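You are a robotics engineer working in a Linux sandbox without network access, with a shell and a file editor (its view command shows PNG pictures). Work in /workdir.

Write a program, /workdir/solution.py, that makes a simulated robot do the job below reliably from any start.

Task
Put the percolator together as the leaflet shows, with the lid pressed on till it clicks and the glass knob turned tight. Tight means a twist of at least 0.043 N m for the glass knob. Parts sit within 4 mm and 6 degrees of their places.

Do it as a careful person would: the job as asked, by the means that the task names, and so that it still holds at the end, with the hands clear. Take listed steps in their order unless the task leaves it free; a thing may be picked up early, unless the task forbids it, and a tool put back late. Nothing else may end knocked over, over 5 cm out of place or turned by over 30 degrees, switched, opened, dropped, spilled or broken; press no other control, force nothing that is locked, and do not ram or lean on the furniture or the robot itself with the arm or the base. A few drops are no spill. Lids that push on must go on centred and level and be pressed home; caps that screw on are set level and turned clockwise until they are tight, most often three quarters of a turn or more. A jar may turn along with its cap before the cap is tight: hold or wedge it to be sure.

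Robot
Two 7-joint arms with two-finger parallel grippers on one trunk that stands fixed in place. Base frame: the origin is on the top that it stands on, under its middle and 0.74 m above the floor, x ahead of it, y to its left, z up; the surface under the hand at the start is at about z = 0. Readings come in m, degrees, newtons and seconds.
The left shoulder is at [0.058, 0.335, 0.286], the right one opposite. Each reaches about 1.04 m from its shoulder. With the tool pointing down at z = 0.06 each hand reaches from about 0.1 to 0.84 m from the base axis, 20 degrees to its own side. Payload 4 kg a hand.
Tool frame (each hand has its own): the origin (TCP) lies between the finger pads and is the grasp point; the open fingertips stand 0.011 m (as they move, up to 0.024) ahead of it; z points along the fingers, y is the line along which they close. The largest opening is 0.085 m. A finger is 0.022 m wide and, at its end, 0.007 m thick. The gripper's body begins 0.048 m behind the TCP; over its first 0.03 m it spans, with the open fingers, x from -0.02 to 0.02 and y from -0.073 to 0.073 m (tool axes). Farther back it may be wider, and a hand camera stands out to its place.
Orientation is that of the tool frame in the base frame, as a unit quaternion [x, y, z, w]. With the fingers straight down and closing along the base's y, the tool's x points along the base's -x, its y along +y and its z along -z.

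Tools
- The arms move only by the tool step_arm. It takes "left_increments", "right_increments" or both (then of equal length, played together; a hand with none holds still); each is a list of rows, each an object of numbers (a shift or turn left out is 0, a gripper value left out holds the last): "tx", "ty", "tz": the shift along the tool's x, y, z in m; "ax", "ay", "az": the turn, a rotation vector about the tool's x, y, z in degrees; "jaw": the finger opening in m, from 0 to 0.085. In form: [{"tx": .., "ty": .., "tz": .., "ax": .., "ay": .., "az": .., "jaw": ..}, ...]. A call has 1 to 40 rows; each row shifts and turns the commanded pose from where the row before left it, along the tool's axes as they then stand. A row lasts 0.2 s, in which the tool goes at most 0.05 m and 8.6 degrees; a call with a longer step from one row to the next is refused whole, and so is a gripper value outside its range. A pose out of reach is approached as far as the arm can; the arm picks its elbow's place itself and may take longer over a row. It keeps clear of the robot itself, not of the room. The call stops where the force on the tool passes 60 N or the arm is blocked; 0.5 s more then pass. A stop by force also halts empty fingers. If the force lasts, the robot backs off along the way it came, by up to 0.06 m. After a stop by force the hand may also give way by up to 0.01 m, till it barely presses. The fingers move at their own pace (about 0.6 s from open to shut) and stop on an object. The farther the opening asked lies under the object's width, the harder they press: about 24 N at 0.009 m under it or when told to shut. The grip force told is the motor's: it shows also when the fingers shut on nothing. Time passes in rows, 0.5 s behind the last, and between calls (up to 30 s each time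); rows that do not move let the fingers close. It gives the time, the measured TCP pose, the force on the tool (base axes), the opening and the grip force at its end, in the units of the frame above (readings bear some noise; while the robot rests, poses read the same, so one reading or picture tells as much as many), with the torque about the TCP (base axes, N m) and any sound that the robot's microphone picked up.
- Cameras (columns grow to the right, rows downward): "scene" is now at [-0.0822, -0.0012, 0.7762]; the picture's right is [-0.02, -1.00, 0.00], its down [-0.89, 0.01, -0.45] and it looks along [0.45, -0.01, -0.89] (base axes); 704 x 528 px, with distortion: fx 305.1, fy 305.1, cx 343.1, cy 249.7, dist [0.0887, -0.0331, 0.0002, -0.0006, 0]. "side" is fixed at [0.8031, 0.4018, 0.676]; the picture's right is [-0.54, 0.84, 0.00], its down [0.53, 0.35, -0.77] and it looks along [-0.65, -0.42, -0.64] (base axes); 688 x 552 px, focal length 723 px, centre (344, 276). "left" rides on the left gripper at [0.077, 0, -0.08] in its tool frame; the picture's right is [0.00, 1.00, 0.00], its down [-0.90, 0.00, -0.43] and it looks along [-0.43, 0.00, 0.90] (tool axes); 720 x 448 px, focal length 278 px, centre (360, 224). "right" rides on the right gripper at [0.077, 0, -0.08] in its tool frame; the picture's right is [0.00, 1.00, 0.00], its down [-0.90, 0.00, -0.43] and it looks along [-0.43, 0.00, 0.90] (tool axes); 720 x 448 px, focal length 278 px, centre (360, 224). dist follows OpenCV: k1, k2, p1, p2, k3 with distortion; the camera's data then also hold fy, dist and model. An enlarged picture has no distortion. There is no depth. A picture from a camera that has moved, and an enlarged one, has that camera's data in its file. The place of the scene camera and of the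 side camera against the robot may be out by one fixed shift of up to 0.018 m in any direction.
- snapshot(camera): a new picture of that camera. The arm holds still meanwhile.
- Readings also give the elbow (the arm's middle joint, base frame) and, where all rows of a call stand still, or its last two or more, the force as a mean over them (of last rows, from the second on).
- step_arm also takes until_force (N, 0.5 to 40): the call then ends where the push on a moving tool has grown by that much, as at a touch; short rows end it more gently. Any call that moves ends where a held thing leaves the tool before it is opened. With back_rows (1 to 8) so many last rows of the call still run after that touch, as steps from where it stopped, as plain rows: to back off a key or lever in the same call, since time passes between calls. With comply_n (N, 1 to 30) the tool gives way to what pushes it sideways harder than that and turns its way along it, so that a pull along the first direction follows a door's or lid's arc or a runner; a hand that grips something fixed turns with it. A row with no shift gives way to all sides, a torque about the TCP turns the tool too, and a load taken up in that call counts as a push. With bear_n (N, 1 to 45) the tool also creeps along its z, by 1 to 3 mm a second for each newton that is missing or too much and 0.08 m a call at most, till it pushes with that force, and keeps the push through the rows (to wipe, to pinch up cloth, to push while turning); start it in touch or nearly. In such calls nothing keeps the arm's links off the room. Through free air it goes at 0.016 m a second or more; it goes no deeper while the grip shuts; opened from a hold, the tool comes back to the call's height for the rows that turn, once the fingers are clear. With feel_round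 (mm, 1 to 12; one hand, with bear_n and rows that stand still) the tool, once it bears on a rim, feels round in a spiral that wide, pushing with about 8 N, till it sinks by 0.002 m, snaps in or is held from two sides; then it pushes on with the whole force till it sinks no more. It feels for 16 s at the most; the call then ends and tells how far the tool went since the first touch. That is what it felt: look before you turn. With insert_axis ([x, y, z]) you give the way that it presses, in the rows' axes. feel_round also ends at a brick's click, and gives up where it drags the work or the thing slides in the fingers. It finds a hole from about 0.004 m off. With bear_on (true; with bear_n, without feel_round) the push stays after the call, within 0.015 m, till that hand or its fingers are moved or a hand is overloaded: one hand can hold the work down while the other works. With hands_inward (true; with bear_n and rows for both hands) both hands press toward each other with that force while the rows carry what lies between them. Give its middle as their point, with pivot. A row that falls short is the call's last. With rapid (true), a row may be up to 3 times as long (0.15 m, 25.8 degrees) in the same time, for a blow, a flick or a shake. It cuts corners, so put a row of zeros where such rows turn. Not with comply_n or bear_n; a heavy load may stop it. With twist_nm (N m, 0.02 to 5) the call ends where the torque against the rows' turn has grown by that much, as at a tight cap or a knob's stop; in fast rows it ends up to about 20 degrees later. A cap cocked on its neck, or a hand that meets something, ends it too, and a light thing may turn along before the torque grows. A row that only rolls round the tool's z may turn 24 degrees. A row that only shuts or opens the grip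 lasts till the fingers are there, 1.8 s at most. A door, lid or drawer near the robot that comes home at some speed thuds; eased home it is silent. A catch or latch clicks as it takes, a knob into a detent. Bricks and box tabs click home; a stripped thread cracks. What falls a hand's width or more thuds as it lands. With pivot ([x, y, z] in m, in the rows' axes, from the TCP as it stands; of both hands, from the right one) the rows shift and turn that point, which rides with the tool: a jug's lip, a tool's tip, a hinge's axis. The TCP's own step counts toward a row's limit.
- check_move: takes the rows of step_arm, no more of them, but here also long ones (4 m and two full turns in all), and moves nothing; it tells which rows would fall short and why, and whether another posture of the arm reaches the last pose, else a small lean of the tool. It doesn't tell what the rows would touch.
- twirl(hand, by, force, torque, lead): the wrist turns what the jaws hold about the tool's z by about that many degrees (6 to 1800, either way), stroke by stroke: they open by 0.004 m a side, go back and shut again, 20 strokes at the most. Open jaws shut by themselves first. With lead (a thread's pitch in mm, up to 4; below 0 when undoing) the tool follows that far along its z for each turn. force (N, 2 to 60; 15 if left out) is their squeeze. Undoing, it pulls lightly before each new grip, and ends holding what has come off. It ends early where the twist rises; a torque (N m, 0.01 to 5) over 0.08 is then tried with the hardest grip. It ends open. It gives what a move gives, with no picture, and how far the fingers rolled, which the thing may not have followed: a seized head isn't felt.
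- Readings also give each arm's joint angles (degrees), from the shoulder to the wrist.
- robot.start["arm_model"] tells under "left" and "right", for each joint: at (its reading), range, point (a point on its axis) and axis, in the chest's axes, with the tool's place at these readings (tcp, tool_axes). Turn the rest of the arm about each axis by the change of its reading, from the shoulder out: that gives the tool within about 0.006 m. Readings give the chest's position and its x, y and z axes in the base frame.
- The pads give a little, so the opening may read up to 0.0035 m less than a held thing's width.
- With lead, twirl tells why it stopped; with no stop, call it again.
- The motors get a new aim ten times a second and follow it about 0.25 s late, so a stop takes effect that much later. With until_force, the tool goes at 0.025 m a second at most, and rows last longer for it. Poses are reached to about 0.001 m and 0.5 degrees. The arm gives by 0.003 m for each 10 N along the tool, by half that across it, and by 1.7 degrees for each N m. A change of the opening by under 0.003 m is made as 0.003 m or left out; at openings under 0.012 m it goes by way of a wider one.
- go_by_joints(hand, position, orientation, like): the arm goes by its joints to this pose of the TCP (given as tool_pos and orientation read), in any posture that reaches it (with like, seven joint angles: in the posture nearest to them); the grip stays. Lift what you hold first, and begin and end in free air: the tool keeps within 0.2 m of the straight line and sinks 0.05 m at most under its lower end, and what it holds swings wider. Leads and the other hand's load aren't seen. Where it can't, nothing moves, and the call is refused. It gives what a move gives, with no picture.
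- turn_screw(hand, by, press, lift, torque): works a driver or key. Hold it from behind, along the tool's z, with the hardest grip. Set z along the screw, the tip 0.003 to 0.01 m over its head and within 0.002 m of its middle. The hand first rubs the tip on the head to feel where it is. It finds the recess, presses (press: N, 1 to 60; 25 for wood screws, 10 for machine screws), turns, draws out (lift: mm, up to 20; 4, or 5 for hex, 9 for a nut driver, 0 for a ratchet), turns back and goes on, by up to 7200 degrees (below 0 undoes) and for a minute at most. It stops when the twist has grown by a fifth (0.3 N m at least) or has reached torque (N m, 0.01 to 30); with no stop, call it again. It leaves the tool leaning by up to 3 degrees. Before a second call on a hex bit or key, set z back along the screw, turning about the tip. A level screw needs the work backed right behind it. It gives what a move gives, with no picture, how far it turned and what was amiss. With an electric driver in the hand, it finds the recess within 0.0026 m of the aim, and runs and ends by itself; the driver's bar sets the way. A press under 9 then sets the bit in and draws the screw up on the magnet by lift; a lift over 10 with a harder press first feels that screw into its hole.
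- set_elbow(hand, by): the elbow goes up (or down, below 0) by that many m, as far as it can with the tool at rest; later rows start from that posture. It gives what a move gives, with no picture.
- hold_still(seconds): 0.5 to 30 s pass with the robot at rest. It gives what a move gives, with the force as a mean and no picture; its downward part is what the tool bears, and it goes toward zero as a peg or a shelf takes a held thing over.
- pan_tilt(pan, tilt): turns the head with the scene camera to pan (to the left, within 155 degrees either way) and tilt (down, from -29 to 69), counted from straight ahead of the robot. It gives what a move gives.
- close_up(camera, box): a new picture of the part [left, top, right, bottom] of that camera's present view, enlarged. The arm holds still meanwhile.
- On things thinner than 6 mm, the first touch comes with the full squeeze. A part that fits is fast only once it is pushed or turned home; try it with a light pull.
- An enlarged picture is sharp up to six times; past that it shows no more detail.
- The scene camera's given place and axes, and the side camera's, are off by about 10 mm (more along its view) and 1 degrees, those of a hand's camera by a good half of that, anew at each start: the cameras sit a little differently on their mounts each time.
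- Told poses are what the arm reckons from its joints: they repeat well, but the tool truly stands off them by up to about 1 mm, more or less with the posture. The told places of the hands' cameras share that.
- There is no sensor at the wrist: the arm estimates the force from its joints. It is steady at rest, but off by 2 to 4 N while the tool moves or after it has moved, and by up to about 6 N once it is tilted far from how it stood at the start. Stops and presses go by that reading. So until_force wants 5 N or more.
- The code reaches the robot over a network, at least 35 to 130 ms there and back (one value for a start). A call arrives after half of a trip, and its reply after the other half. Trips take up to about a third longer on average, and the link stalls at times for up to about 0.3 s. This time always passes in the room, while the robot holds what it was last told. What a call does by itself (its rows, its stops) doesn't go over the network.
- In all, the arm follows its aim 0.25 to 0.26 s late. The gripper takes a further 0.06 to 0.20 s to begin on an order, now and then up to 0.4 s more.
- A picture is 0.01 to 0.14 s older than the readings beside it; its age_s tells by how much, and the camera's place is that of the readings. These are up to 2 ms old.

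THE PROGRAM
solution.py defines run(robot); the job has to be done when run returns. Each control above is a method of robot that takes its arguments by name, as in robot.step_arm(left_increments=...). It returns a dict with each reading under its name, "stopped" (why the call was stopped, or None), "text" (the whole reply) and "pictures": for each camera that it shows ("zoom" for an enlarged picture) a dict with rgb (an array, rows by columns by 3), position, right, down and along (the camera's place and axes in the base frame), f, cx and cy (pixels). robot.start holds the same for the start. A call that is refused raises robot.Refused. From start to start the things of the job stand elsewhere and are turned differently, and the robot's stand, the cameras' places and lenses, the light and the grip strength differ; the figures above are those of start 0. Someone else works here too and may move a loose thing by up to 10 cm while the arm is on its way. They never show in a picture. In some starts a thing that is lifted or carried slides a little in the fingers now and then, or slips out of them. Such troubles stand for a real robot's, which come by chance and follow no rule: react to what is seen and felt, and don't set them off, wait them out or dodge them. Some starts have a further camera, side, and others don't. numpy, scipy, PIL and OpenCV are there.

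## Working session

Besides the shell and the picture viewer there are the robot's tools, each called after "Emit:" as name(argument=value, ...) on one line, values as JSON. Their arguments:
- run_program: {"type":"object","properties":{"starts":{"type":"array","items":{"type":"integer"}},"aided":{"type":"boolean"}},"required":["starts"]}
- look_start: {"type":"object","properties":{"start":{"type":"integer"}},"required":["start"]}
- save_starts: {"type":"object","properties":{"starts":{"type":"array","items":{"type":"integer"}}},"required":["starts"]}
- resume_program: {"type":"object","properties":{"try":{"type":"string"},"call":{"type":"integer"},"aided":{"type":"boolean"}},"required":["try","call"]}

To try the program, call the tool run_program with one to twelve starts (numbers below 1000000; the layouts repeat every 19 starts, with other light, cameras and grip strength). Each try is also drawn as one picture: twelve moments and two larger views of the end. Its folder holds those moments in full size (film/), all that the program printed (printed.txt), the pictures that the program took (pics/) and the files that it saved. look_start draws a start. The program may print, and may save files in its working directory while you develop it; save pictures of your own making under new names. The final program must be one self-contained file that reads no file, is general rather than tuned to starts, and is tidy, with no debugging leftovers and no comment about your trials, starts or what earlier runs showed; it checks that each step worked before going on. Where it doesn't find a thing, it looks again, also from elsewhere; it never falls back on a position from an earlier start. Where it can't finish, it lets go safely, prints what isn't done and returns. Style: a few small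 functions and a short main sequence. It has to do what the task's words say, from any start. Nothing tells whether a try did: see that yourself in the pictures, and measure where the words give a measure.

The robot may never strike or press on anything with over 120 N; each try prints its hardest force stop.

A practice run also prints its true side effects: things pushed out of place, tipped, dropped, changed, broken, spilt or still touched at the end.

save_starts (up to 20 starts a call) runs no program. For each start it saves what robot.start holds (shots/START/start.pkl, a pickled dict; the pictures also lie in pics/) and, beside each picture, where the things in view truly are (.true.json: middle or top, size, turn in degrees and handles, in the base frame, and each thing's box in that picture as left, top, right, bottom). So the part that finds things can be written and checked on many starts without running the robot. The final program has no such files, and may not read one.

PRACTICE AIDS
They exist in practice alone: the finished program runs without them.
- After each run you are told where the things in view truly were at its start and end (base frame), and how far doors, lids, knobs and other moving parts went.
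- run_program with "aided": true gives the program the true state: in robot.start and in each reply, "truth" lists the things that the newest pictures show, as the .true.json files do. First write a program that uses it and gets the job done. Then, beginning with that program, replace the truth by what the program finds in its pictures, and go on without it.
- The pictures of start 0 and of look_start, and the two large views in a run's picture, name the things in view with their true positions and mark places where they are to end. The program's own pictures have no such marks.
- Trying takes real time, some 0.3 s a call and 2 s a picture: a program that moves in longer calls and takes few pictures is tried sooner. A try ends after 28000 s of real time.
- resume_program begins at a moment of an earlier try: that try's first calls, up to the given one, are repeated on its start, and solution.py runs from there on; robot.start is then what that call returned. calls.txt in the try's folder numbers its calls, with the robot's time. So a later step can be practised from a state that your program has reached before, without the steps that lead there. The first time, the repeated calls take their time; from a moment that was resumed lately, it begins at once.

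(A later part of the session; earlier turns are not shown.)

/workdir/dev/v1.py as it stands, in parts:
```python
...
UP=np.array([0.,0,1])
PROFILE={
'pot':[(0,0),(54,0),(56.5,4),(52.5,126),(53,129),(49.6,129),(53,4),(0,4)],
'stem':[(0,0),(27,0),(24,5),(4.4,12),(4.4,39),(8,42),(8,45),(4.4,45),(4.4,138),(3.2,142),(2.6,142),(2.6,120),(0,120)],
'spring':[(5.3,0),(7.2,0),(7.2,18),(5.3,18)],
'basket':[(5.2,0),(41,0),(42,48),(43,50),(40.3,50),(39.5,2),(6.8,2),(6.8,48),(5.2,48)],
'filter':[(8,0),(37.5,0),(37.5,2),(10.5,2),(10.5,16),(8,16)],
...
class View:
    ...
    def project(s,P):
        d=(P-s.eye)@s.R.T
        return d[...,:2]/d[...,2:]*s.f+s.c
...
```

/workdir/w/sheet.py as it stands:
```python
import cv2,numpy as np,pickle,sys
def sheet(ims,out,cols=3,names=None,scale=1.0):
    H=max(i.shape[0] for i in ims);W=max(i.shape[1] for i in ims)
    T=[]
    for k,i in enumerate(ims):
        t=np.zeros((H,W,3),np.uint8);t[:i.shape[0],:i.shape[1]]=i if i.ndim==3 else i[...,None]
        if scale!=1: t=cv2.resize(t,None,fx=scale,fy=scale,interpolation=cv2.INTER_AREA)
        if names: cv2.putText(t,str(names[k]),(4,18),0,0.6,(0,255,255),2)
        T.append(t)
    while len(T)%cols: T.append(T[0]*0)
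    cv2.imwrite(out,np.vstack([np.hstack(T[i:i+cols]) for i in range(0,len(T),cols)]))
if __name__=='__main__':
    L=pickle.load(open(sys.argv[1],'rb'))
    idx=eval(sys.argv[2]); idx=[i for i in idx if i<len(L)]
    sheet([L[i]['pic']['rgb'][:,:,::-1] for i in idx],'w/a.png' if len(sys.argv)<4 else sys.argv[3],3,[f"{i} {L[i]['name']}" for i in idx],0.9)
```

Emit:
run_program(starts=[31,32,33,34,35,36,37], aided=true)

```text
start 31: the program ran to its end; ended at 13 s after 10 calls; force stops 0; side effects: none; picture: runs/014_start31/film.png
truly, at the start (base frame, m): percolator pot middle [0.339, -0.017, 0.065], turned -107.0 degrees; pump stem middle [0.367, 0.277, 0.079], turned -97.0 degrees; basket spring middle [0.305, 0.314, 0.017], turned 2.0 degrees; coffee basket middle [0.264, 0.181, 0.033], turned -100.0 degrees; filter disc middle [0.225, 0.295, 0.016], turned -88.0 degrees; spreader plate middle [0.308, -0.206, 0.015], turned -100.0 degrees; percolator lid middle [0.391, -0.35, 0.021], turned -28.0 degrees; glass knob middle [0.253, -0.4, 0.024], turned 98.0 degrees; percolator leaflet middle [0.545, -0.009, 0.133], turned -93.0 degrees; percolator parts board middle [0.282, 0.235, 0.01], turned -88.0 degrees
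truly, at the end (base frame, m): percolator pot middle [0.339, -0.017, 0.065], turned -107.0 degrees; pump stem middle [0.367, 0.277, 0.079], turned -97.0 degrees; basket spring middle [0.305, 0.314, 0.017], turned 2.0 degrees; coffee basket middle [0.264, 0.181, 0.033], turned -100.0 degrees; filter disc middle [0.225, 0.295, 0.016], turned -88.0 degrees; spreader plate middle [0.308, -0.206, 0.015], turned -100.0 degrees; percolator lid middle [0.391, -0.35, 0.021], turned -28.0 degrees; glass knob middle [0.253, -0.4, 0.024], turned 98.0 degrees; percolator lid board middle [0.266, -0.281, 0.004], turned -93.0 degrees; water bottle middle [0.1, 0.71, 0.167], turned 90.0 degrees; percolator parts board middle [0.282, 0.235, 0.01], turned -88.0 degrees
left go [0.33, 0.45, 0.37, 0.0, 0.0, 0.0] err [-0.3  0.4  0.3] [ 0.  -0.2 -0.2] t 5.8 [-2.8, -3.1, 20.2, 97.7, 1.2, 85.3, 22.7] [-0.8, -2.1, 1.5] 0.0853 0.1
right go [0.33, -0.45, 0.37, 0.0, 0.0, 0.0] err [ 0.3 -0.4 -0.2] [0.2 0.  0.2] t 11.6 [-4.9, -3.0, 18.5, 97.8, 0.7, 85.1, 23.1] [0.4, 0.3, 1.1] 0.0853 0.0

start 32: the program ran to its end; ended at 13 s after 10 calls; force stops 0; side effects: none; picture: runs/014_start32/film.png
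truly, at the start (base frame, m): percolator pot middle [0.31, -0.036, 0.065], turned 17.0 degrees; pump stem middle [0.322, 0.132, 0.079], turned 146.0 degrees; basket spring middle [0.265, 0.235, 0.017], turned 16.0 degrees; coffee basket middle [0.201, 0.134, 0.033], turned 45.0 degrees; filter disc middle [0.203, 0.293, 0.016], turned -89.0 degrees; spreader plate middle [0.229, -0.228, 0.015], turned -23.0 degrees; percolator lid middle [0.376, -0.377, 0.02], turned -20.0 degrees; glass knob middle [0.19, -0.384, 0.024], turned 38.0 degrees; percolator leaflet middle [0.558, 0.023, 0.133], turned -89.0 degrees; percolator parts board middle [0.259, 0.231, 0.01], turned -89.0 degrees; percolator lid board middle [0.26, -0.275, 0.004], turned -90.0 degrees
truly, at the end (base frame, m): percolator pot middle [0.31, -0.036, 0.065], turned 17.0 degrees; pump stem middle [0.322, 0.132, 0.079], turned 146.0 degrees; basket spring middle [0.265, 0.235, 0.017], turned 16.0 degrees; coffee basket middle [0.201, 0.134, 0.033], turned 45.0 degrees; filter disc middle [0.203, 0.293, 0.016], turned -89.0 degrees; spreader plate middle [0.229, -0.228, 0.015], turned -23.0 degrees; percolator lid middle [0.376, -0.377, 0.02], turned -20.0 degrees; glass knob middle [0.19, -0.384, 0.024], turned 38.0 degrees; percolator lid board middle [0.26, -0.275, 0.004], turned -90.0 degrees; water bottle middle [0.1, 0.71, 0.167], turned 90.0 degrees; percolator parts board middle [0.259, 0.231, 0.01], turned -89.0 degrees
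left go [0.33, 0.45, 0.37, 0.0, 0.0, 0.0] err [0.1 0.3 0.7] [-0.1  0.2 -0.3] t 5.8 [-22.5, -2.6, 1.8, 97.3, -0.1, 85.1, 24.0] [-0.6, -1.9, 0.0] 0.0852 0.0
right go [0.33, -0.45, 0.37, 0.0, 0.0, 0.0] err [0.8 0.  0.1] [0.2 0.  0. ] t 11.5 [-12.4, -2.6, 11.3, 97.4, 0.4, 85.3, 23.7] [1.9, 0.9, 0.7] 0.0852 0.1

start 33: the program ran to its end; ended at 13 s after 10 calls; force stops 0; side effects: none; picture: runs/014_start33/film.png
truly, at the start (base frame, m): percolator pot middle [0.338, -0.093, 0.065], turned -16.0 degrees; pump stem middle [0.294, 0.044, 0.071], turned -90.0 degrees; basket spring middle [0.356, 0.278, 0.017], turned 26.0 degrees; coffee basket middle [0.397, 0.189, 0.033], turned 2.0 degrees; filter disc middle [0.281, 0.21, 0.016], turned -68.0 degrees; spreader plate middle [0.293, -0.259, 0.015], turned 3.0 degrees; percolator lid middle [0.404, -0.407, 0.022], turned 108.0 degrees; glass knob middle [0.279, -0.379, 0.024], turned 1.0 degrees; percolator leaflet middle [0.596, -0.13, 0.133], turned -87.0 degrees; percolator lid board middle [0.314, -0.34, 0.004], turned -89.0 degrees; percolator parts board middle [0.327, 0.207, 0.01], turned -92.0 degrees
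truly, at the end (base frame, m): percolator pot middle [0.338, -0.093, 0.065], turned -16.0 degrees; pump stem middle [0.294, 0.044, 0.071], turned -90.0 degrees; basket spring middle [0.356, 0.278, 0.017], turned 26.0 degrees; coffee basket middle [0.397, 0.189, 0.033], turned 2.0 degrees; filter disc middle [0.281, 0.21, 0.016], turned -68.0 degrees; spreader plate middle [0.293, -0.259, 0.015], turned 3.0 degrees; percolator lid middle [0.404, -0.407, 0.022], turned 108.0 degrees; glass knob middle [0.279, -0.379, 0.024], turned 1.0 degrees; lid middle [0.15, 0.66, 0.27], turned 90.0 degrees; percolator lid board middle [0.314, -0.34, 0.004], turned -89.0 degrees; percolator parts board middle [0.327, 0.207, 0.01], turned -92.0 degrees
left go [0.33, 0.45, 0.37, 0.0, 0.0, 0.0] err [ 0.8  0.4 -1. ] [0.  0.2 0. ] t 5.8 [-21.6, -2.5, 2.5, 97.5, 0.1, 84.8, 24.1] [0.9, 1.7, 1.2] 0.0851 0.1
right go [0.33, -0.45, 0.37, 0.0, 0.0, 0.0] err [ 0.7 -0.4  0. ] [ 0.   0.1 -0.2] t 11.6 [-71.6, -1.8, -44.9, 96.2, -1.4, 85.1, 27.0] [-0.4, -0.4, -1.9] 0.0851 0.1

start 34: the program ran to its end; ended at 14 s after 10 calls; force stops 0; side effects: none; picture: runs/014_start34/film.png
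truly, at the start (base frame, m): percolator pot middle [0.302, -0.023, 0.065], turned -109.0 degrees; pump stem middle [0.32, 0.324, 0.079], turned -110.0 degrees; basket spring middle [0.342, 0.253, 0.017], turned 88.0 degrees; coffee basket middle [0.237, 0.201, 0.033], turned -89.0 degrees; filter disc middle [0.236, 0.323, 0.016], turned -89.0 degrees; spreader plate middle [0.202, -0.215, 0.015], turned -90.0 degrees; percolator lid middle [0.348, -0.395, 0.02], turned 106.0 degrees; glass knob middle [0.218, -0.371, 0.024], turned 9.0 degrees; percolator leaflet middle [0.538, 0.068, 0.133], turned -87.0 degrees; percolator parts board middle [0.291, 0.262, 0.01], turned -89.0 degrees; percolator lid board middle [0.26, -0.275, 0.004], turned -90.0 degrees
truly, at the end (base frame, m): percolator pot middle [0.302, -0.023, 0.065], turned -109.0 degrees; pump stem middle [0.32, 0.324, 0.079], turned -110.0 degrees; basket spring middle [0.342, 0.253, 0.017], turned 88.0 degrees; coffee basket middle [0.237, 0.201, 0.033], turned -89.0 degrees; filter disc middle [0.236, 0.323, 0.016], turned -89.0 degrees; spreader plate middle [0.202, -0.215, 0.015], turned -90.0 degrees; percolator lid middle [0.348, -0.395, 0.02], turned 106.0 degrees; glass knob middle [0.218, -0.371, 0.024], turned 9.0 degrees; percolator lid board middle [0.26, -0.275, 0.004], turned -90.0 degrees; percolator parts board middle [0.291, 0.262, 0.01], turned -89.0 degrees
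left go [0.33, 0.45, 0.37, 0.0, 0.0, 0.0] err [-0.1 -0.2 -1.2] [ 0.1  0.  -0.5] t 5.9 [-30.8, -2.3, -6.4, 97.4, -0.2, 84.9, 24.1] [1.4, -1.2, -0.5] 0.0852 0.0
right go [0.33, -0.45, 0.37, 0.0, 0.0, 0.0] err [-0.3  0.2 -0.1] [0.1 0.  0.1] t 11.8 [-26.8, -2.4, -2.4, 97.3, -0.1, 85.1, 24.4] [0.5, -0.5, 0.3] 0.0852 0.1

start 35: the program ran to its end; ended at 14 s after 10 calls; force stops 0; side effects: none; picture: runs/014_start35/film.png
truly, at the start (base frame, m): percolator pot middle [0.271, -0.078, 0.065], turned -25.0 degrees; pump stem middle [0.351, 0.237, 0.079], turned 70.0 degrees; basket spring middle [0.407, 0.095, 0.017], turned 36.0 degrees; coffee basket middle [0.267, 0.135, 0.033], turned -85.0 degrees; filter disc middle [0.255, 0.257, 0.016], turned -85.0 degrees; spreader plate middle [0.252, -0.265, 0.015], turned -90.0 degrees; percolator lid middle [0.42, -0.268, 0.022], turned 17.0 degrees; glass knob middle [0.248, -0.351, 0.024], turned 180.0 degrees; percolator leaflet middle [0.61, -0.122, 0.133], turned -90.0 degrees; percolator parts board middle [0.316, 0.2, 0.01], turned -85.0 degrees; percolator lid board middle [0.31, -0.325, 0.004], turned -90.0 degrees
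truly, at the end (base frame, m): percolator pot middle [0.271, -0.078, 0.065], turned -25.0 degrees; pump stem middle [0.351, 0.237, 0.079], turned 70.0 degrees; basket spring middle [0.407, 0.095, 0.017], turned 36.0 degrees; coffee basket middle [0.267, 0.135, 0.033], turned -85.0 degrees; filter disc middle [0.255, 0.257, 0.016], turned -85.0 degrees; spreader plate middle [0.252, -0.265, 0.015], turned -90.0 degrees; percolator lid middle [0.42, -0.268, 0.022], turned 17.0 degrees; glass knob middle [0.248, -0.351, 0.024], turned 180.0 degrees; percolator lid board middle [0.31, -0.325, 0.004], turned -90.0 degrees; percolator parts board middle [0.316, 0.2, 0.01], turned -85.0 degrees
left go [0.33, 0.45, 0.37, 0.0, 0.0, 0.0] err [ 0.   0.8 -1.4] [0.  0.1 0. ] t 5.9 [-28.6, -2.3, -4.0, 97.4, -0.2, 84.8, 24.6] [1.0, -0.2, 0.0] 0.0851 0.0
right go [0.33, -0.45, 0.37, 0.0, 0.0, 0.0] err [ 0.1 -0.1  0.2] [ 0.1 -0.2  0.1] t 11.7 [-68.5, -1.6, -42.3, 96.0, -1.0, 85.4, 26.2] [-1.0, -1.6, 0.1] 0.0851 0.0

start 36: the program ran to its end; ended at 13 s after 10 calls; force stops 0; side effects: none; picture: runs/014_start36/film.png
truly, at the start (base frame, m): percolator pot middle [0.379, 0.046, 0.065], turned -173.0 degrees; pump stem middle [0.348, 0.356, 0.079], turned -77.0 degrees; basket spring middle [0.379, 0.151, 0.009], turned -57.0 degrees; coffee basket middle [0.297, 0.22, 0.033], turned -70.0 degrees; filter disc middle [0.255, 0.363, 0.016], turned -88.0 degrees; spreader plate middle [0.261, -0.164, 0.015], turned 86.0 degrees; percolator lid middle [0.443, -0.289, 0.021], turned -88.0 degrees; glass knob middle [0.239, -0.319, 0.024], turned 41.0 degrees; percolator parts board middle [0.312, 0.303, 0.01], turned -88.0 degrees; percolator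 leaflet middle [0.616, 0.046, 0.133], turned -88.0 degrees; percolator lid board middle [0.308, -0.226, 0.004], turned -87.0 degrees
truly, at the end (base frame, m): percolator pot middle [0.379, 0.046, 0.065], turned -173.0 degrees; pump stem middle [0.348, 0.356, 0.079], turned -77.0 degrees; basket spring middle [0.379, 0.151, 0.009], turned -57.0 degrees; coffee basket middle [0.297, 0.22, 0.033], turned -70.0 degrees; filter disc middle [0.255, 0.363, 0.016], turned -88.0 degrees; spreader plate middle [0.261, -0.164, 0.015], turned 86.0 degrees; percolator lid middle [0.443, -0.289, 0.021], turned -88.0 degrees; glass knob middle [0.239, -0.319, 0.024], turned 41.0 degrees; percolator parts board middle [0.312, 0.303, 0.01], turned -88.0 degrees; percolator lid board middle [0.308, -0.226, 0.004], turned -87.0 degrees
left go [0.33, 0.45, 0.37, 0.0, 0.0, 0.0] err [ 0.3  0.1 -0.4] [ 0.   0.2 -0.1] t 5.8 [-46.4, -2.1, -21.0, 96.9, -0.8, 84.8, 25.4] [0.1, -1.0, -0.2] 0.0851 0.0
right go [0.33, -0.45, 0.37, 0.0, 0.0, 0.0] err [-0.1  0.2  0.4] [0.2 0.  0.3] t 11.5 [-3.0, -3.2, 20.1, 97.8, 0.9, 85.2, 22.7] [-0.1, -0.7, -0.4] 0.0851 0.0

start 37: the program ran to its end; ended at 13 s after 10 calls; force stops 0; side effects: none; picture: runs/014_start37/film.png
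truly, at the start (base frame, m): percolator pot middle [0.243, 0.084, 0.065], turned 89.0 degrees; pump stem middle [0.366, 0.419, 0.079], turned -106.0 degrees; basket spring middle [0.358, 0.319, 0.017], turned 108.0 degrees; coffee basket middle [0.251, 0.297, 0.033], turned -168.0 degrees; filter disc middle [0.204, 0.394, 0.016], turned -84.0 degrees; spreader plate middle [0.301, -0.112, 0.015], turned -171.0 degrees; percolator lid middle [0.329, -0.298, 0.022], turned 121.0 degrees; glass knob middle [0.186, -0.219, 0.024], turned 109.0 degrees; percolator leaflet middle [0.547, -0.024, 0.133], turned -96.0 degrees; percolator parts board middle [0.265, 0.339, 0.01], turned -84.0 degrees; percolator lid board middle [0.264, -0.178, 0.004], turned -87.0 degrees
truly, at the end (base frame, m): percolator pot middle [0.243, 0.084, 0.065], turned 89.0 degrees; pump stem middle [0.366, 0.419, 0.079], turned -106.0 degrees; basket spring middle [0.358, 0.319, 0.017], turned 108.0 degrees; coffee basket middle [0.251, 0.297, 0.033], turned -168.0 degrees; filter disc middle [0.204, 0.394, 0.016], turned -84.0 degrees; spreader plate middle [0.301, -0.112, 0.015], turned -171.0 degrees; percolator lid middle [0.329, -0.298, 0.022], turned 121.0 degrees; glass knob middle [0.186, -0.219, 0.024], turned 109.0 degrees; percolator parts board middle [0.265, 0.339, 0.01], turned -84.0 degrees
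left go [0.33, 0.45, 0.37, 0.0, 0.0, 0.0] err [ 0.  -0.2 -0.5] [0.  0.2 0.1] t 5.8 [1.3, -3.5, 24.0, 98.1, 1.3, 84.9, 22.7] [0.7, -0.8, -0.2] 0.0853 0.1
right go [0.33, -0.45, 0.37, 0.0, 0.0, 0.0] err [ 0.3  0.  -0.7] [0.3 0.  0.1] t 11.5 [9.5, -3.7, 31.9, 98.1, 1.7, 85.1, 22.1] [0.4, -1.0, -1.3] 0.0853 0.0
```

```bash
cd /workdir && python3 w/sheet.py runs/013_start25/log.pkl "range(1,7)" w/a.png && python3 w/sheet.py runs/013_start29/log.pkl "range(1,4)" w/b.png && python3 -c "
import cv2,numpy as np
cv2.imwrite('w/a.png',np.vstack([cv2.imread('w/a.png'),cv2.imread('w/b.png')]))"
```

```text
(no output)
```

View /workdir/w/a.png

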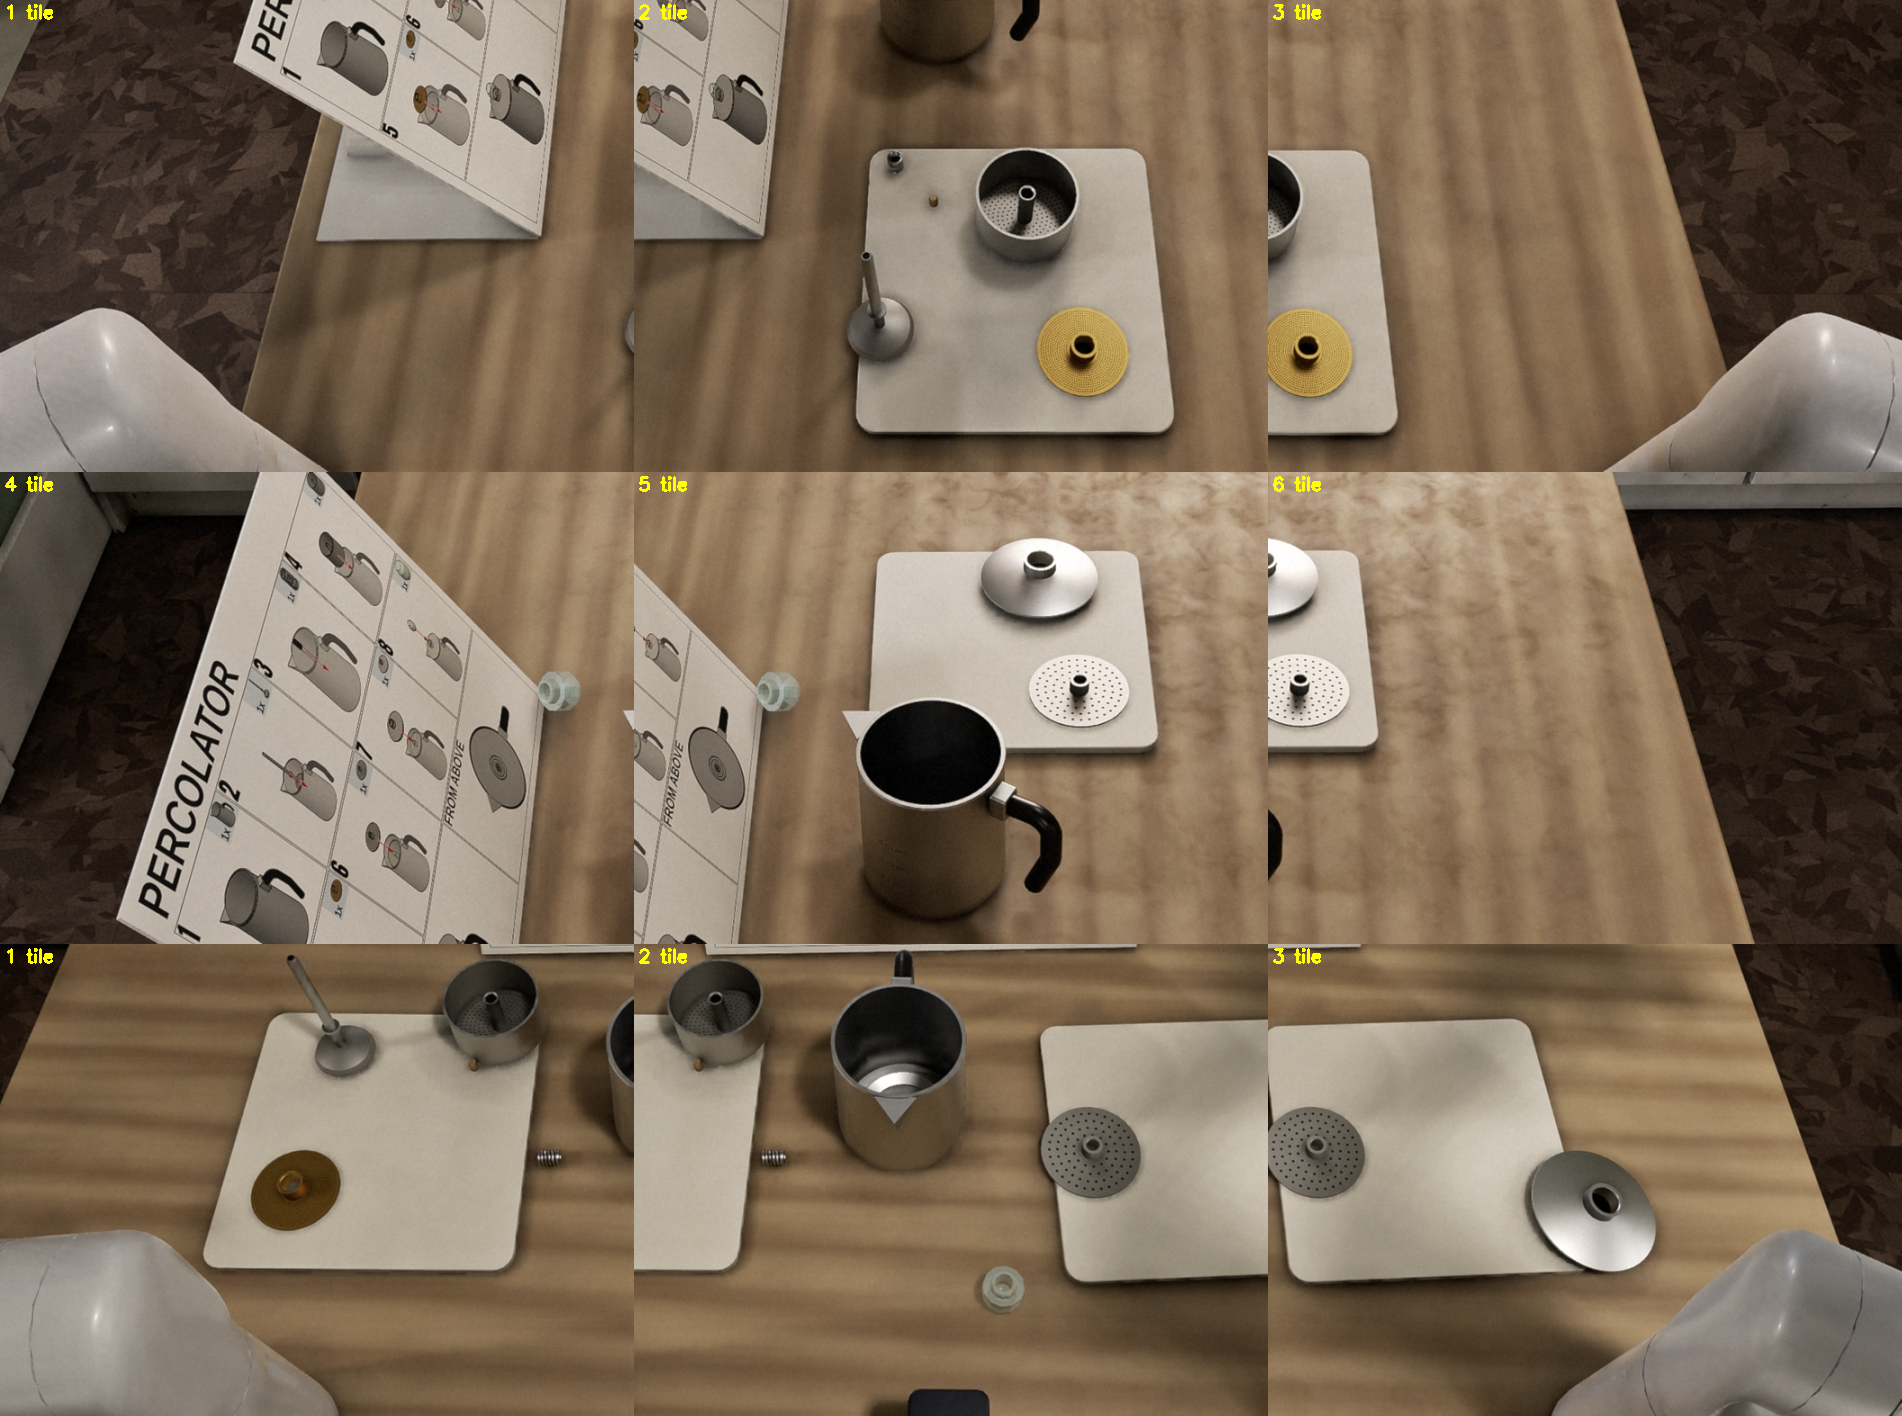

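```bash
mkdir -p /workdir/src && cd /workdir && cat > dev/prof.py <<'E'
# joint fit of profile + per-picture pose on the close pictures
import sys,pickle;sys.path[:0]=['dev','w']
from v1 import *
import v1
from sheet import sheet
from scipy.optimize import least_squares
M=pickle.load(open('w/cal8.pkl','rb'))
L8=pickle.load(open('runs/008_start4/log.pkl','rb')); L9=pickle.load(open('runs/009_start4/log.pkl','rb'))
NAME={'stem':'pump stem','spring':'basket spring','basket':'coffee basket','filter':'filter disc','spreader':'spreader plate','lid':'percolator lid','knob':'glass knob','pot':'percolator pot'}
def backproj(v,uv,P):
    d=np.r_[(np.array(uv)-v.c)/v.f,1]@v.R; return v.eye+d*((P-v.eye)@v.R[2])
def grid(l,c,half=0.03):
    "side picture with mm grid in the vertical plane through c"
    v=View(l['pic'],M[l['hand']][:6]); im=cv2.resize(l['pic']['rgb'][:,:,::-1],None,fx=2,fy=2,interpolation=cv2.INTER_CUBIC)
    return v,im
if __name__=='__main__':
    for i,l in enumerate(L8):
        t=[t for t in l['truth'] if t['name']==' '.join(l['name'].split()[:2])]
        if t and i>=10: print(i,l['name'],l['hand'],t[0]['centre'],t[0]['tilt'],t[0]['foot_top_z'],round(l['pic']['f']),l['pic']['position'],l['pic']['along'])
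E
python3 dev/prof.py | head -12
```

```text
10 pump stem before left [0.382, 0.313, 0.079] 0 [0.008, 0.15] 564 [0.4584 0.3132 0.2656] [-4.336e-01  1.000e-04 -9.011e-01]
11 pump stem right [0.361, 0.001, 0.319] 0 [0.248, 0.39] 455 [ 0.3594 -0.18    0.319 ] [ 0.0021  0.9026 -0.4305]
12 pump stem held left [0.361, 0.001, 0.319] 0 [0.248, 0.39] 465 [0.4373 0.0011 0.4661] [-4.330e-01 -1.000e-04 -9.014e-01]
13 pump stem right [0.36, -0.001, 0.319] 0 [0.247, 0.39] 455 [ 0.3594 -0.18    0.3191] [ 0.0022  0.9025 -0.4307]
14 pump stem right [0.36, 0.0, 0.319] 40 [0.244, 0.395] 455 [ 0.3594 -0.18    0.319 ] [ 0.0021  0.9027 -0.4303]
15 basket spring before left [0.32, 0.29, 0.017] 0 [0.008, 0.026] 1627 [0.3969 0.2902 0.1572] [-0.4325 -0.0041 -0.9017]
16 basket spring right [0.361, 0.001, 0.32] 0 [0.311, 0.329] 1654 [ 0.3594 -0.18    0.319 ] [ 0.0021  0.9026 -0.4306]
17 basket spring held left [0.361, 0.001, 0.32] 0 [0.311, 0.329] 1275 [0.4372 0.0007 0.4204] [-0.4322 -0.0011 -0.9018]
18 basket spring right [0.36, -0.001, 0.32] 0 [0.311, 0.329] 1654 [ 0.3594 -0.18    0.3191] [ 0.0022  0.9025 -0.4307]
19 basket spring right [0.36, 0.0, 0.321] 40 [0.308, 0.333] 1654 [ 0.3594 -0.1799  0.319 ] [ 0.0021  0.9027 -0.4303]
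20 coffee basket before left [0.301, 0.189, 0.033] 0 [0.008, 0.058] 605 [0.3774 0.1889 0.1758] [-0.4313 -0.0016 -0.9022]
21 coffee basket right [0.361, 0.001, 0.321] 0 [0.296, 0.346] 606 [ 0.3594 -0.1799  0.3191] [ 0.0021  0.9026 -0.4305]
```

```bash
cd /workdir && cat > src/a_shapes.py <<'E'
"""Puts the percolator together: pump stem, spring, basket, filter disc, spreader plate, lid, glass knob.

Every part is a body of revolution. It is found by laying its outline over the edges in the pictures,
and the same shapes tell where the hands have room. Lengths are in m and angles in degrees.
"""
from functools import lru_cache

import cv2
import numpy as np
from scipy.optimize import least_squares
from scipy.spatial import ConvexHull
from scipy.spatial.transform import Rotation

# ---------------------------------------------------------------- shapes

# Half sections as (radius, height) in mm.
SECTIONS = {
    'pot': [(0, 0), (54, 0), (56.5, 4), (53, 129), (49.55, 129), (53, 4), (0, 4)],
    'stem': [(0, 0), (27, 0), (24, 5), (4.4, 12), (4.4, 39), (8, 42), (8, 45), (4.4, 45), (4.4, 138), (3.2, 142),
             (2.6, 142), (2.6, 120), (0, 120)],
    'spring': [(5.3, 0), (7.2, 0), (7.2, 18), (5.3, 18)],
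    'basket': [(5.2, 0), (41, 0), (42, 48), (43, 50), (40.3, 50), (39.5, 4), (6.8, 4), (6.8, 48), (5.2, 48)],
    'filter': [(8, 0), (37.5, 0), (37.5, 2), (10.5, 2), (10.5, 16), (8, 16)],
    'spreader': [(5.5, 0), (44.5, 0), (44.5, 2), (8.8, 2), (8.8, 14), (5.5, 14)],
    'lid': [(11.3, 7), (46, 5), (46, 0), (48.5, 0), (49.3, 8), (53.5, 8), (53.5, 9), (15, 19), (15, 28), (11.3, 28)],
    'knob': [(7, 0), (10.3, 0), (10.3, 8), (16, 8), (16.8, 20), (12, 28), (0, 31), (0, 24), (7, 22)],
}


def unit(v):
    return v / (np.linalg.norm(v, axis=-1, keepdims=True) + 1e-12)


def pose(place=(0, 0, 0), yaw=0., pitch=0., roll=0.):
    matrix = np.eye(4)
    matrix[:3, :3] = Rotation.from_euler('ZYX', [yaw, pitch, roll], degrees=True).as_matrix()
    matrix[:3, 3] = place
    return matrix


def nudge(change):
    """The pose for a shift (m) and a rotation vector (radians)."""
    matrix = pose(change[:3])
    matrix[:3, :3] = Rotation.from_rotvec(change[3:]).as_matrix()
    return matrix


def carry(matrix, points):
    return np.asarray(points) @ matrix[:3, :3].T + matrix[:3, 3]


inverse = np.linalg.inv
E
cat > dev/prof.py <<'E'
# joint fit of profile + per-picture pose on the close pictures
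import sys,pickle;sys.path[:0]=['dev','w','src']
from v1 import *
import v1
from sheet import sheet
from a_shapes import SECTIONS
from scipy.optimize import least_squares
PROFILE.update(SECTIONS)
M=pickle.load(open('w/cal8.pkl','rb'))
L8=pickle.load(open('runs/008_start4/log.pkl','rb')); L9=pickle.load(open('runs/009_start4/log.pkl','rb'))
NAME={'stem':'pump stem','spring':'basket spring','basket':'coffee basket','filter':'filter disc','spreader':'spreader plate','lid':'percolator lid','knob':'glass knob','pot':'percolator pot'}
H=dict(stem=142,spring=18,basket=50,filter=16,spreader=14,lid=28,knob=31)
def init(name,i):
    l=L8[i]; t=[t for t in l['truth'] if t['name']==NAME[name]][0]
    u=UP.copy()
    if t['tilt']>20: u=np.array([0,np.sin(np.radians(t['tilt']))*(1 if l['hand']=='right' else -1),np.cos(np.radians(t['tilt']))])
    return View(l['pic'],M[l['hand']][:6]),np.array(t['centre'])-u*H[name]/2e3,u
def rect(name,i,R,k):
    v,o,u=init(name,i)
    e=v.eye-o; b=unit(np.cross(u,e))
    r=np.arange(-R*k,R*k)/k; h=np.arange((H[name]+6)*k,-6*k,-1)/k
    P=o+b*r[None,:,None]/1e3+u*h[:,None,None]/1e3
    im=cv2.remap(v.pic['rgb'][:,:,::-1],v.project(P).astype(np.float32),None,cv2.INTER_CUBIC)
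    im=(255*(im/255)**0.7).astype(np.uint8)
    for s in (1,-1):
        Q=np.array(PROFILE[name])*[s,1]; cv2.polylines(im,[np.round(np.c_[(Q[:,0]+R)*k,(H[name]+6-Q[:,1])*k]*16).astype(np.int32)],True,(0,0,255),1,cv2.LINE_AA,4)
    return im
if __name__=='__main__':
    a=np.hstack([rect('stem',13,32,7),cv2.resize(np.vstack([rect('lid',38,60,10),rect('basket',23,60,10)]),None,fx=1078/1020,fy=1078/1020)[:1078]])
    b=np.hstack([rect('spring',18,12,16)[:480],rect('knob',43,22,12)[:480],np.vstack([rect('filter',28,50,8),rect('spreader',33,50,8),np.zeros((48,800,3),np.uint8)])])
    W=max(a.shape[1],b.shape[1]); cv2.imwrite('w/a.png',np.vstack([np.pad(x,((0,0),(0,W-x.shape[1]),(0,0))) for x in (a,b)]))
E
python3 dev/prof.py
```

```text
Traceback (most recent call last):
  File "/workdir/dev/prof.py", line 29, in <module>
    a=np.hstack([rect('stem',13,32,7),cv2.resize(np.vstack([rect('lid',38,60,10),rect('basket',23,60,10)]),None,fx=1078/1020,fy=1078/1020)[:1078]])
                                                            ~~~~^^^^^^^^^^^^^^^^
  File "/workdir/dev/prof.py", line 19, in rect
    v,o,u=init(name,i)
          ~~~~^^^^^^^^
  File "/workdir/dev/prof.py", line 14, in init
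    l=L8[i]; t=[t for t in l['truth'] if t['name']==NAME[name]][0]
               ~~~~~~~~~~~~~~~~~~~~~~~~~~~~~~~~~~~~~~~~~~~~~~~~^^^
IndexError: list index out of range
```

View /workdir/w/a.png

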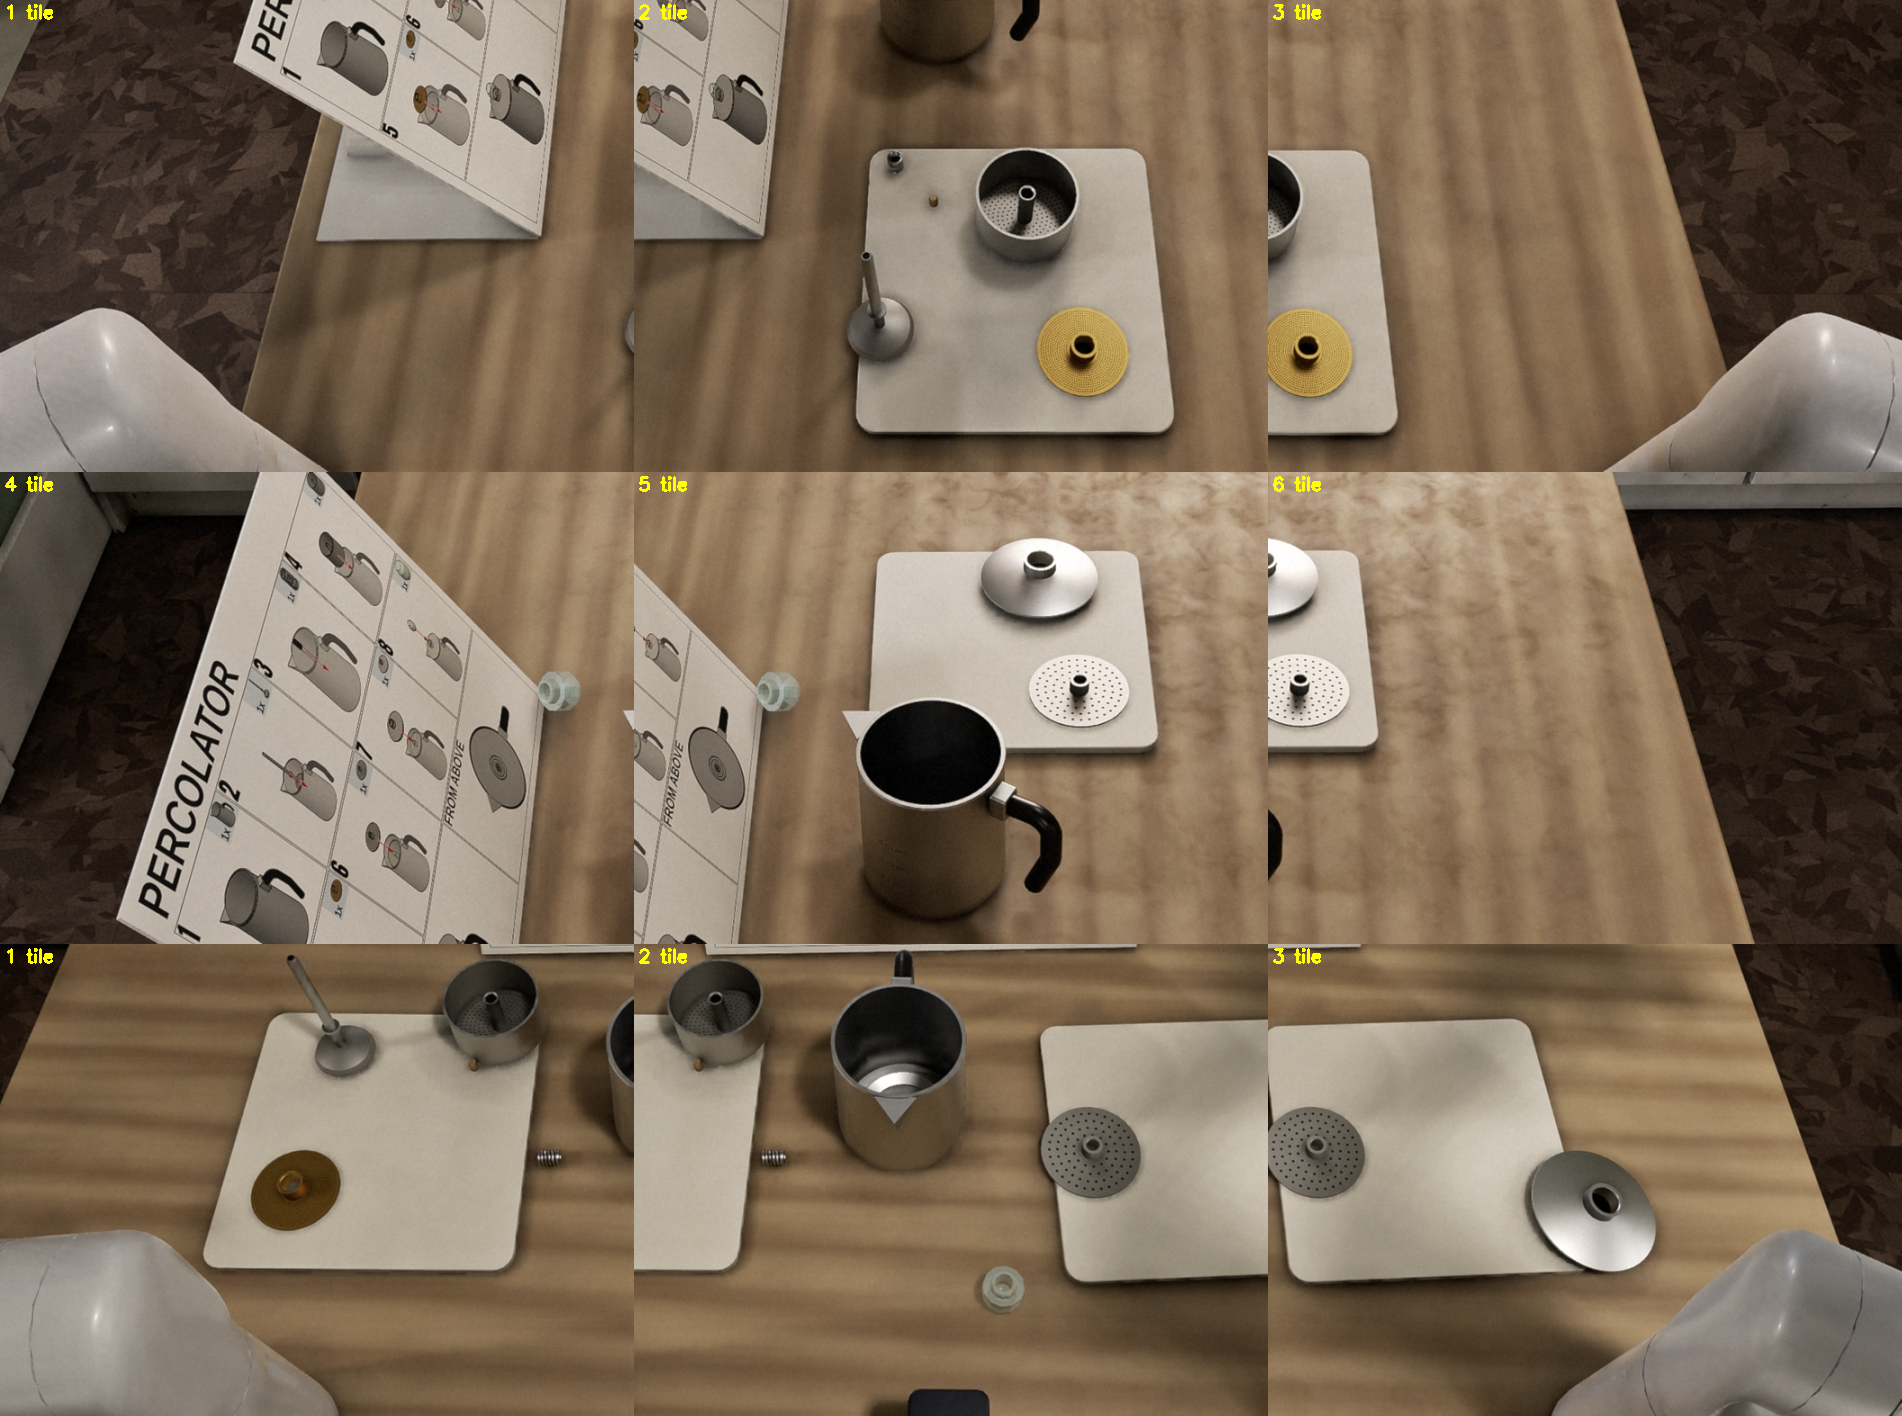

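```bash
cd /workdir && python3 - <<'E'
import pickle
L8=pickle.load(open('runs/008_start4/log.pkl','rb'))
for i in range(25,45):
    l=L8[i]; t=[t for t in l['truth'] if t['name']==' '.join(l['name'].split()[:2])]
    print(i,l['name'],l['hand'],[(x['centre'],x['tilt']) for x in t],l['pic']['position'])
E
```

```text
25 filter disc before left [] [0.4794 0.1415 0.1554]
26 filter disc right [] [ 0.3594 -0.18    0.3191]
27 filter disc held left [] [ 4.367e-01 -1.000e-04  4.184e-01]
28 filter disc right [] [ 0.3594 -0.18    0.3191]
29 filter disc right [] [ 0.3594 -0.1799  0.319 ]
30 spreader plate before left [] [ 0.2873 -0.2927  0.1565]
31 spreader plate right [] [ 0.3594 -0.1796  0.3187]
32 spreader plate held left [] [0.4372 0.0014 0.4214]
33 spreader plate right [] [ 0.3593 -0.1796  0.3187]
34 spreader plate right [] [ 0.3593 -0.1797  0.3188]
35 percolator lid before right [] [ 0.4648 -0.3688  0.1741]
36 percolator lid left [] [0.358  0.1819 0.3287]
37 percolator lid held right [] [4.360e-01 2.000e-04 4.315e-01]
38 percolator lid left [] [0.358  0.1818 0.3287]
39 percolator lid left [] [0.3579 0.1817 0.3287]
40 glass knob before right [] [ 0.3487 -0.356   0.1336]
41 glass knob left [] [0.3581 0.1819 0.3287]
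42 glass knob held right [] [ 0.4671 -0.0011  0.3921]
43 glass knob left [] [0.3581 0.1819 0.3287]
44 glass knob left [] [0.358  0.1819 0.3287]
```

```bash
cd /workdir && python3 - <<'E'
s=open('dev/prof.py').read()
s=s.replace("l=L8[i]; t=[t for t in l['truth'] if t['name']==NAME[name]][0]","l=L8[i]; t=([t for t in l['truth'] if t['name']==NAME[name]]+[dict(centre=[.36,0,.3195],tilt=40*(i%5==4))])[0]")
open('dev/prof.py','w').write(s)
E
python3 dev/prof.py && echo ok
```

```text
ok
```

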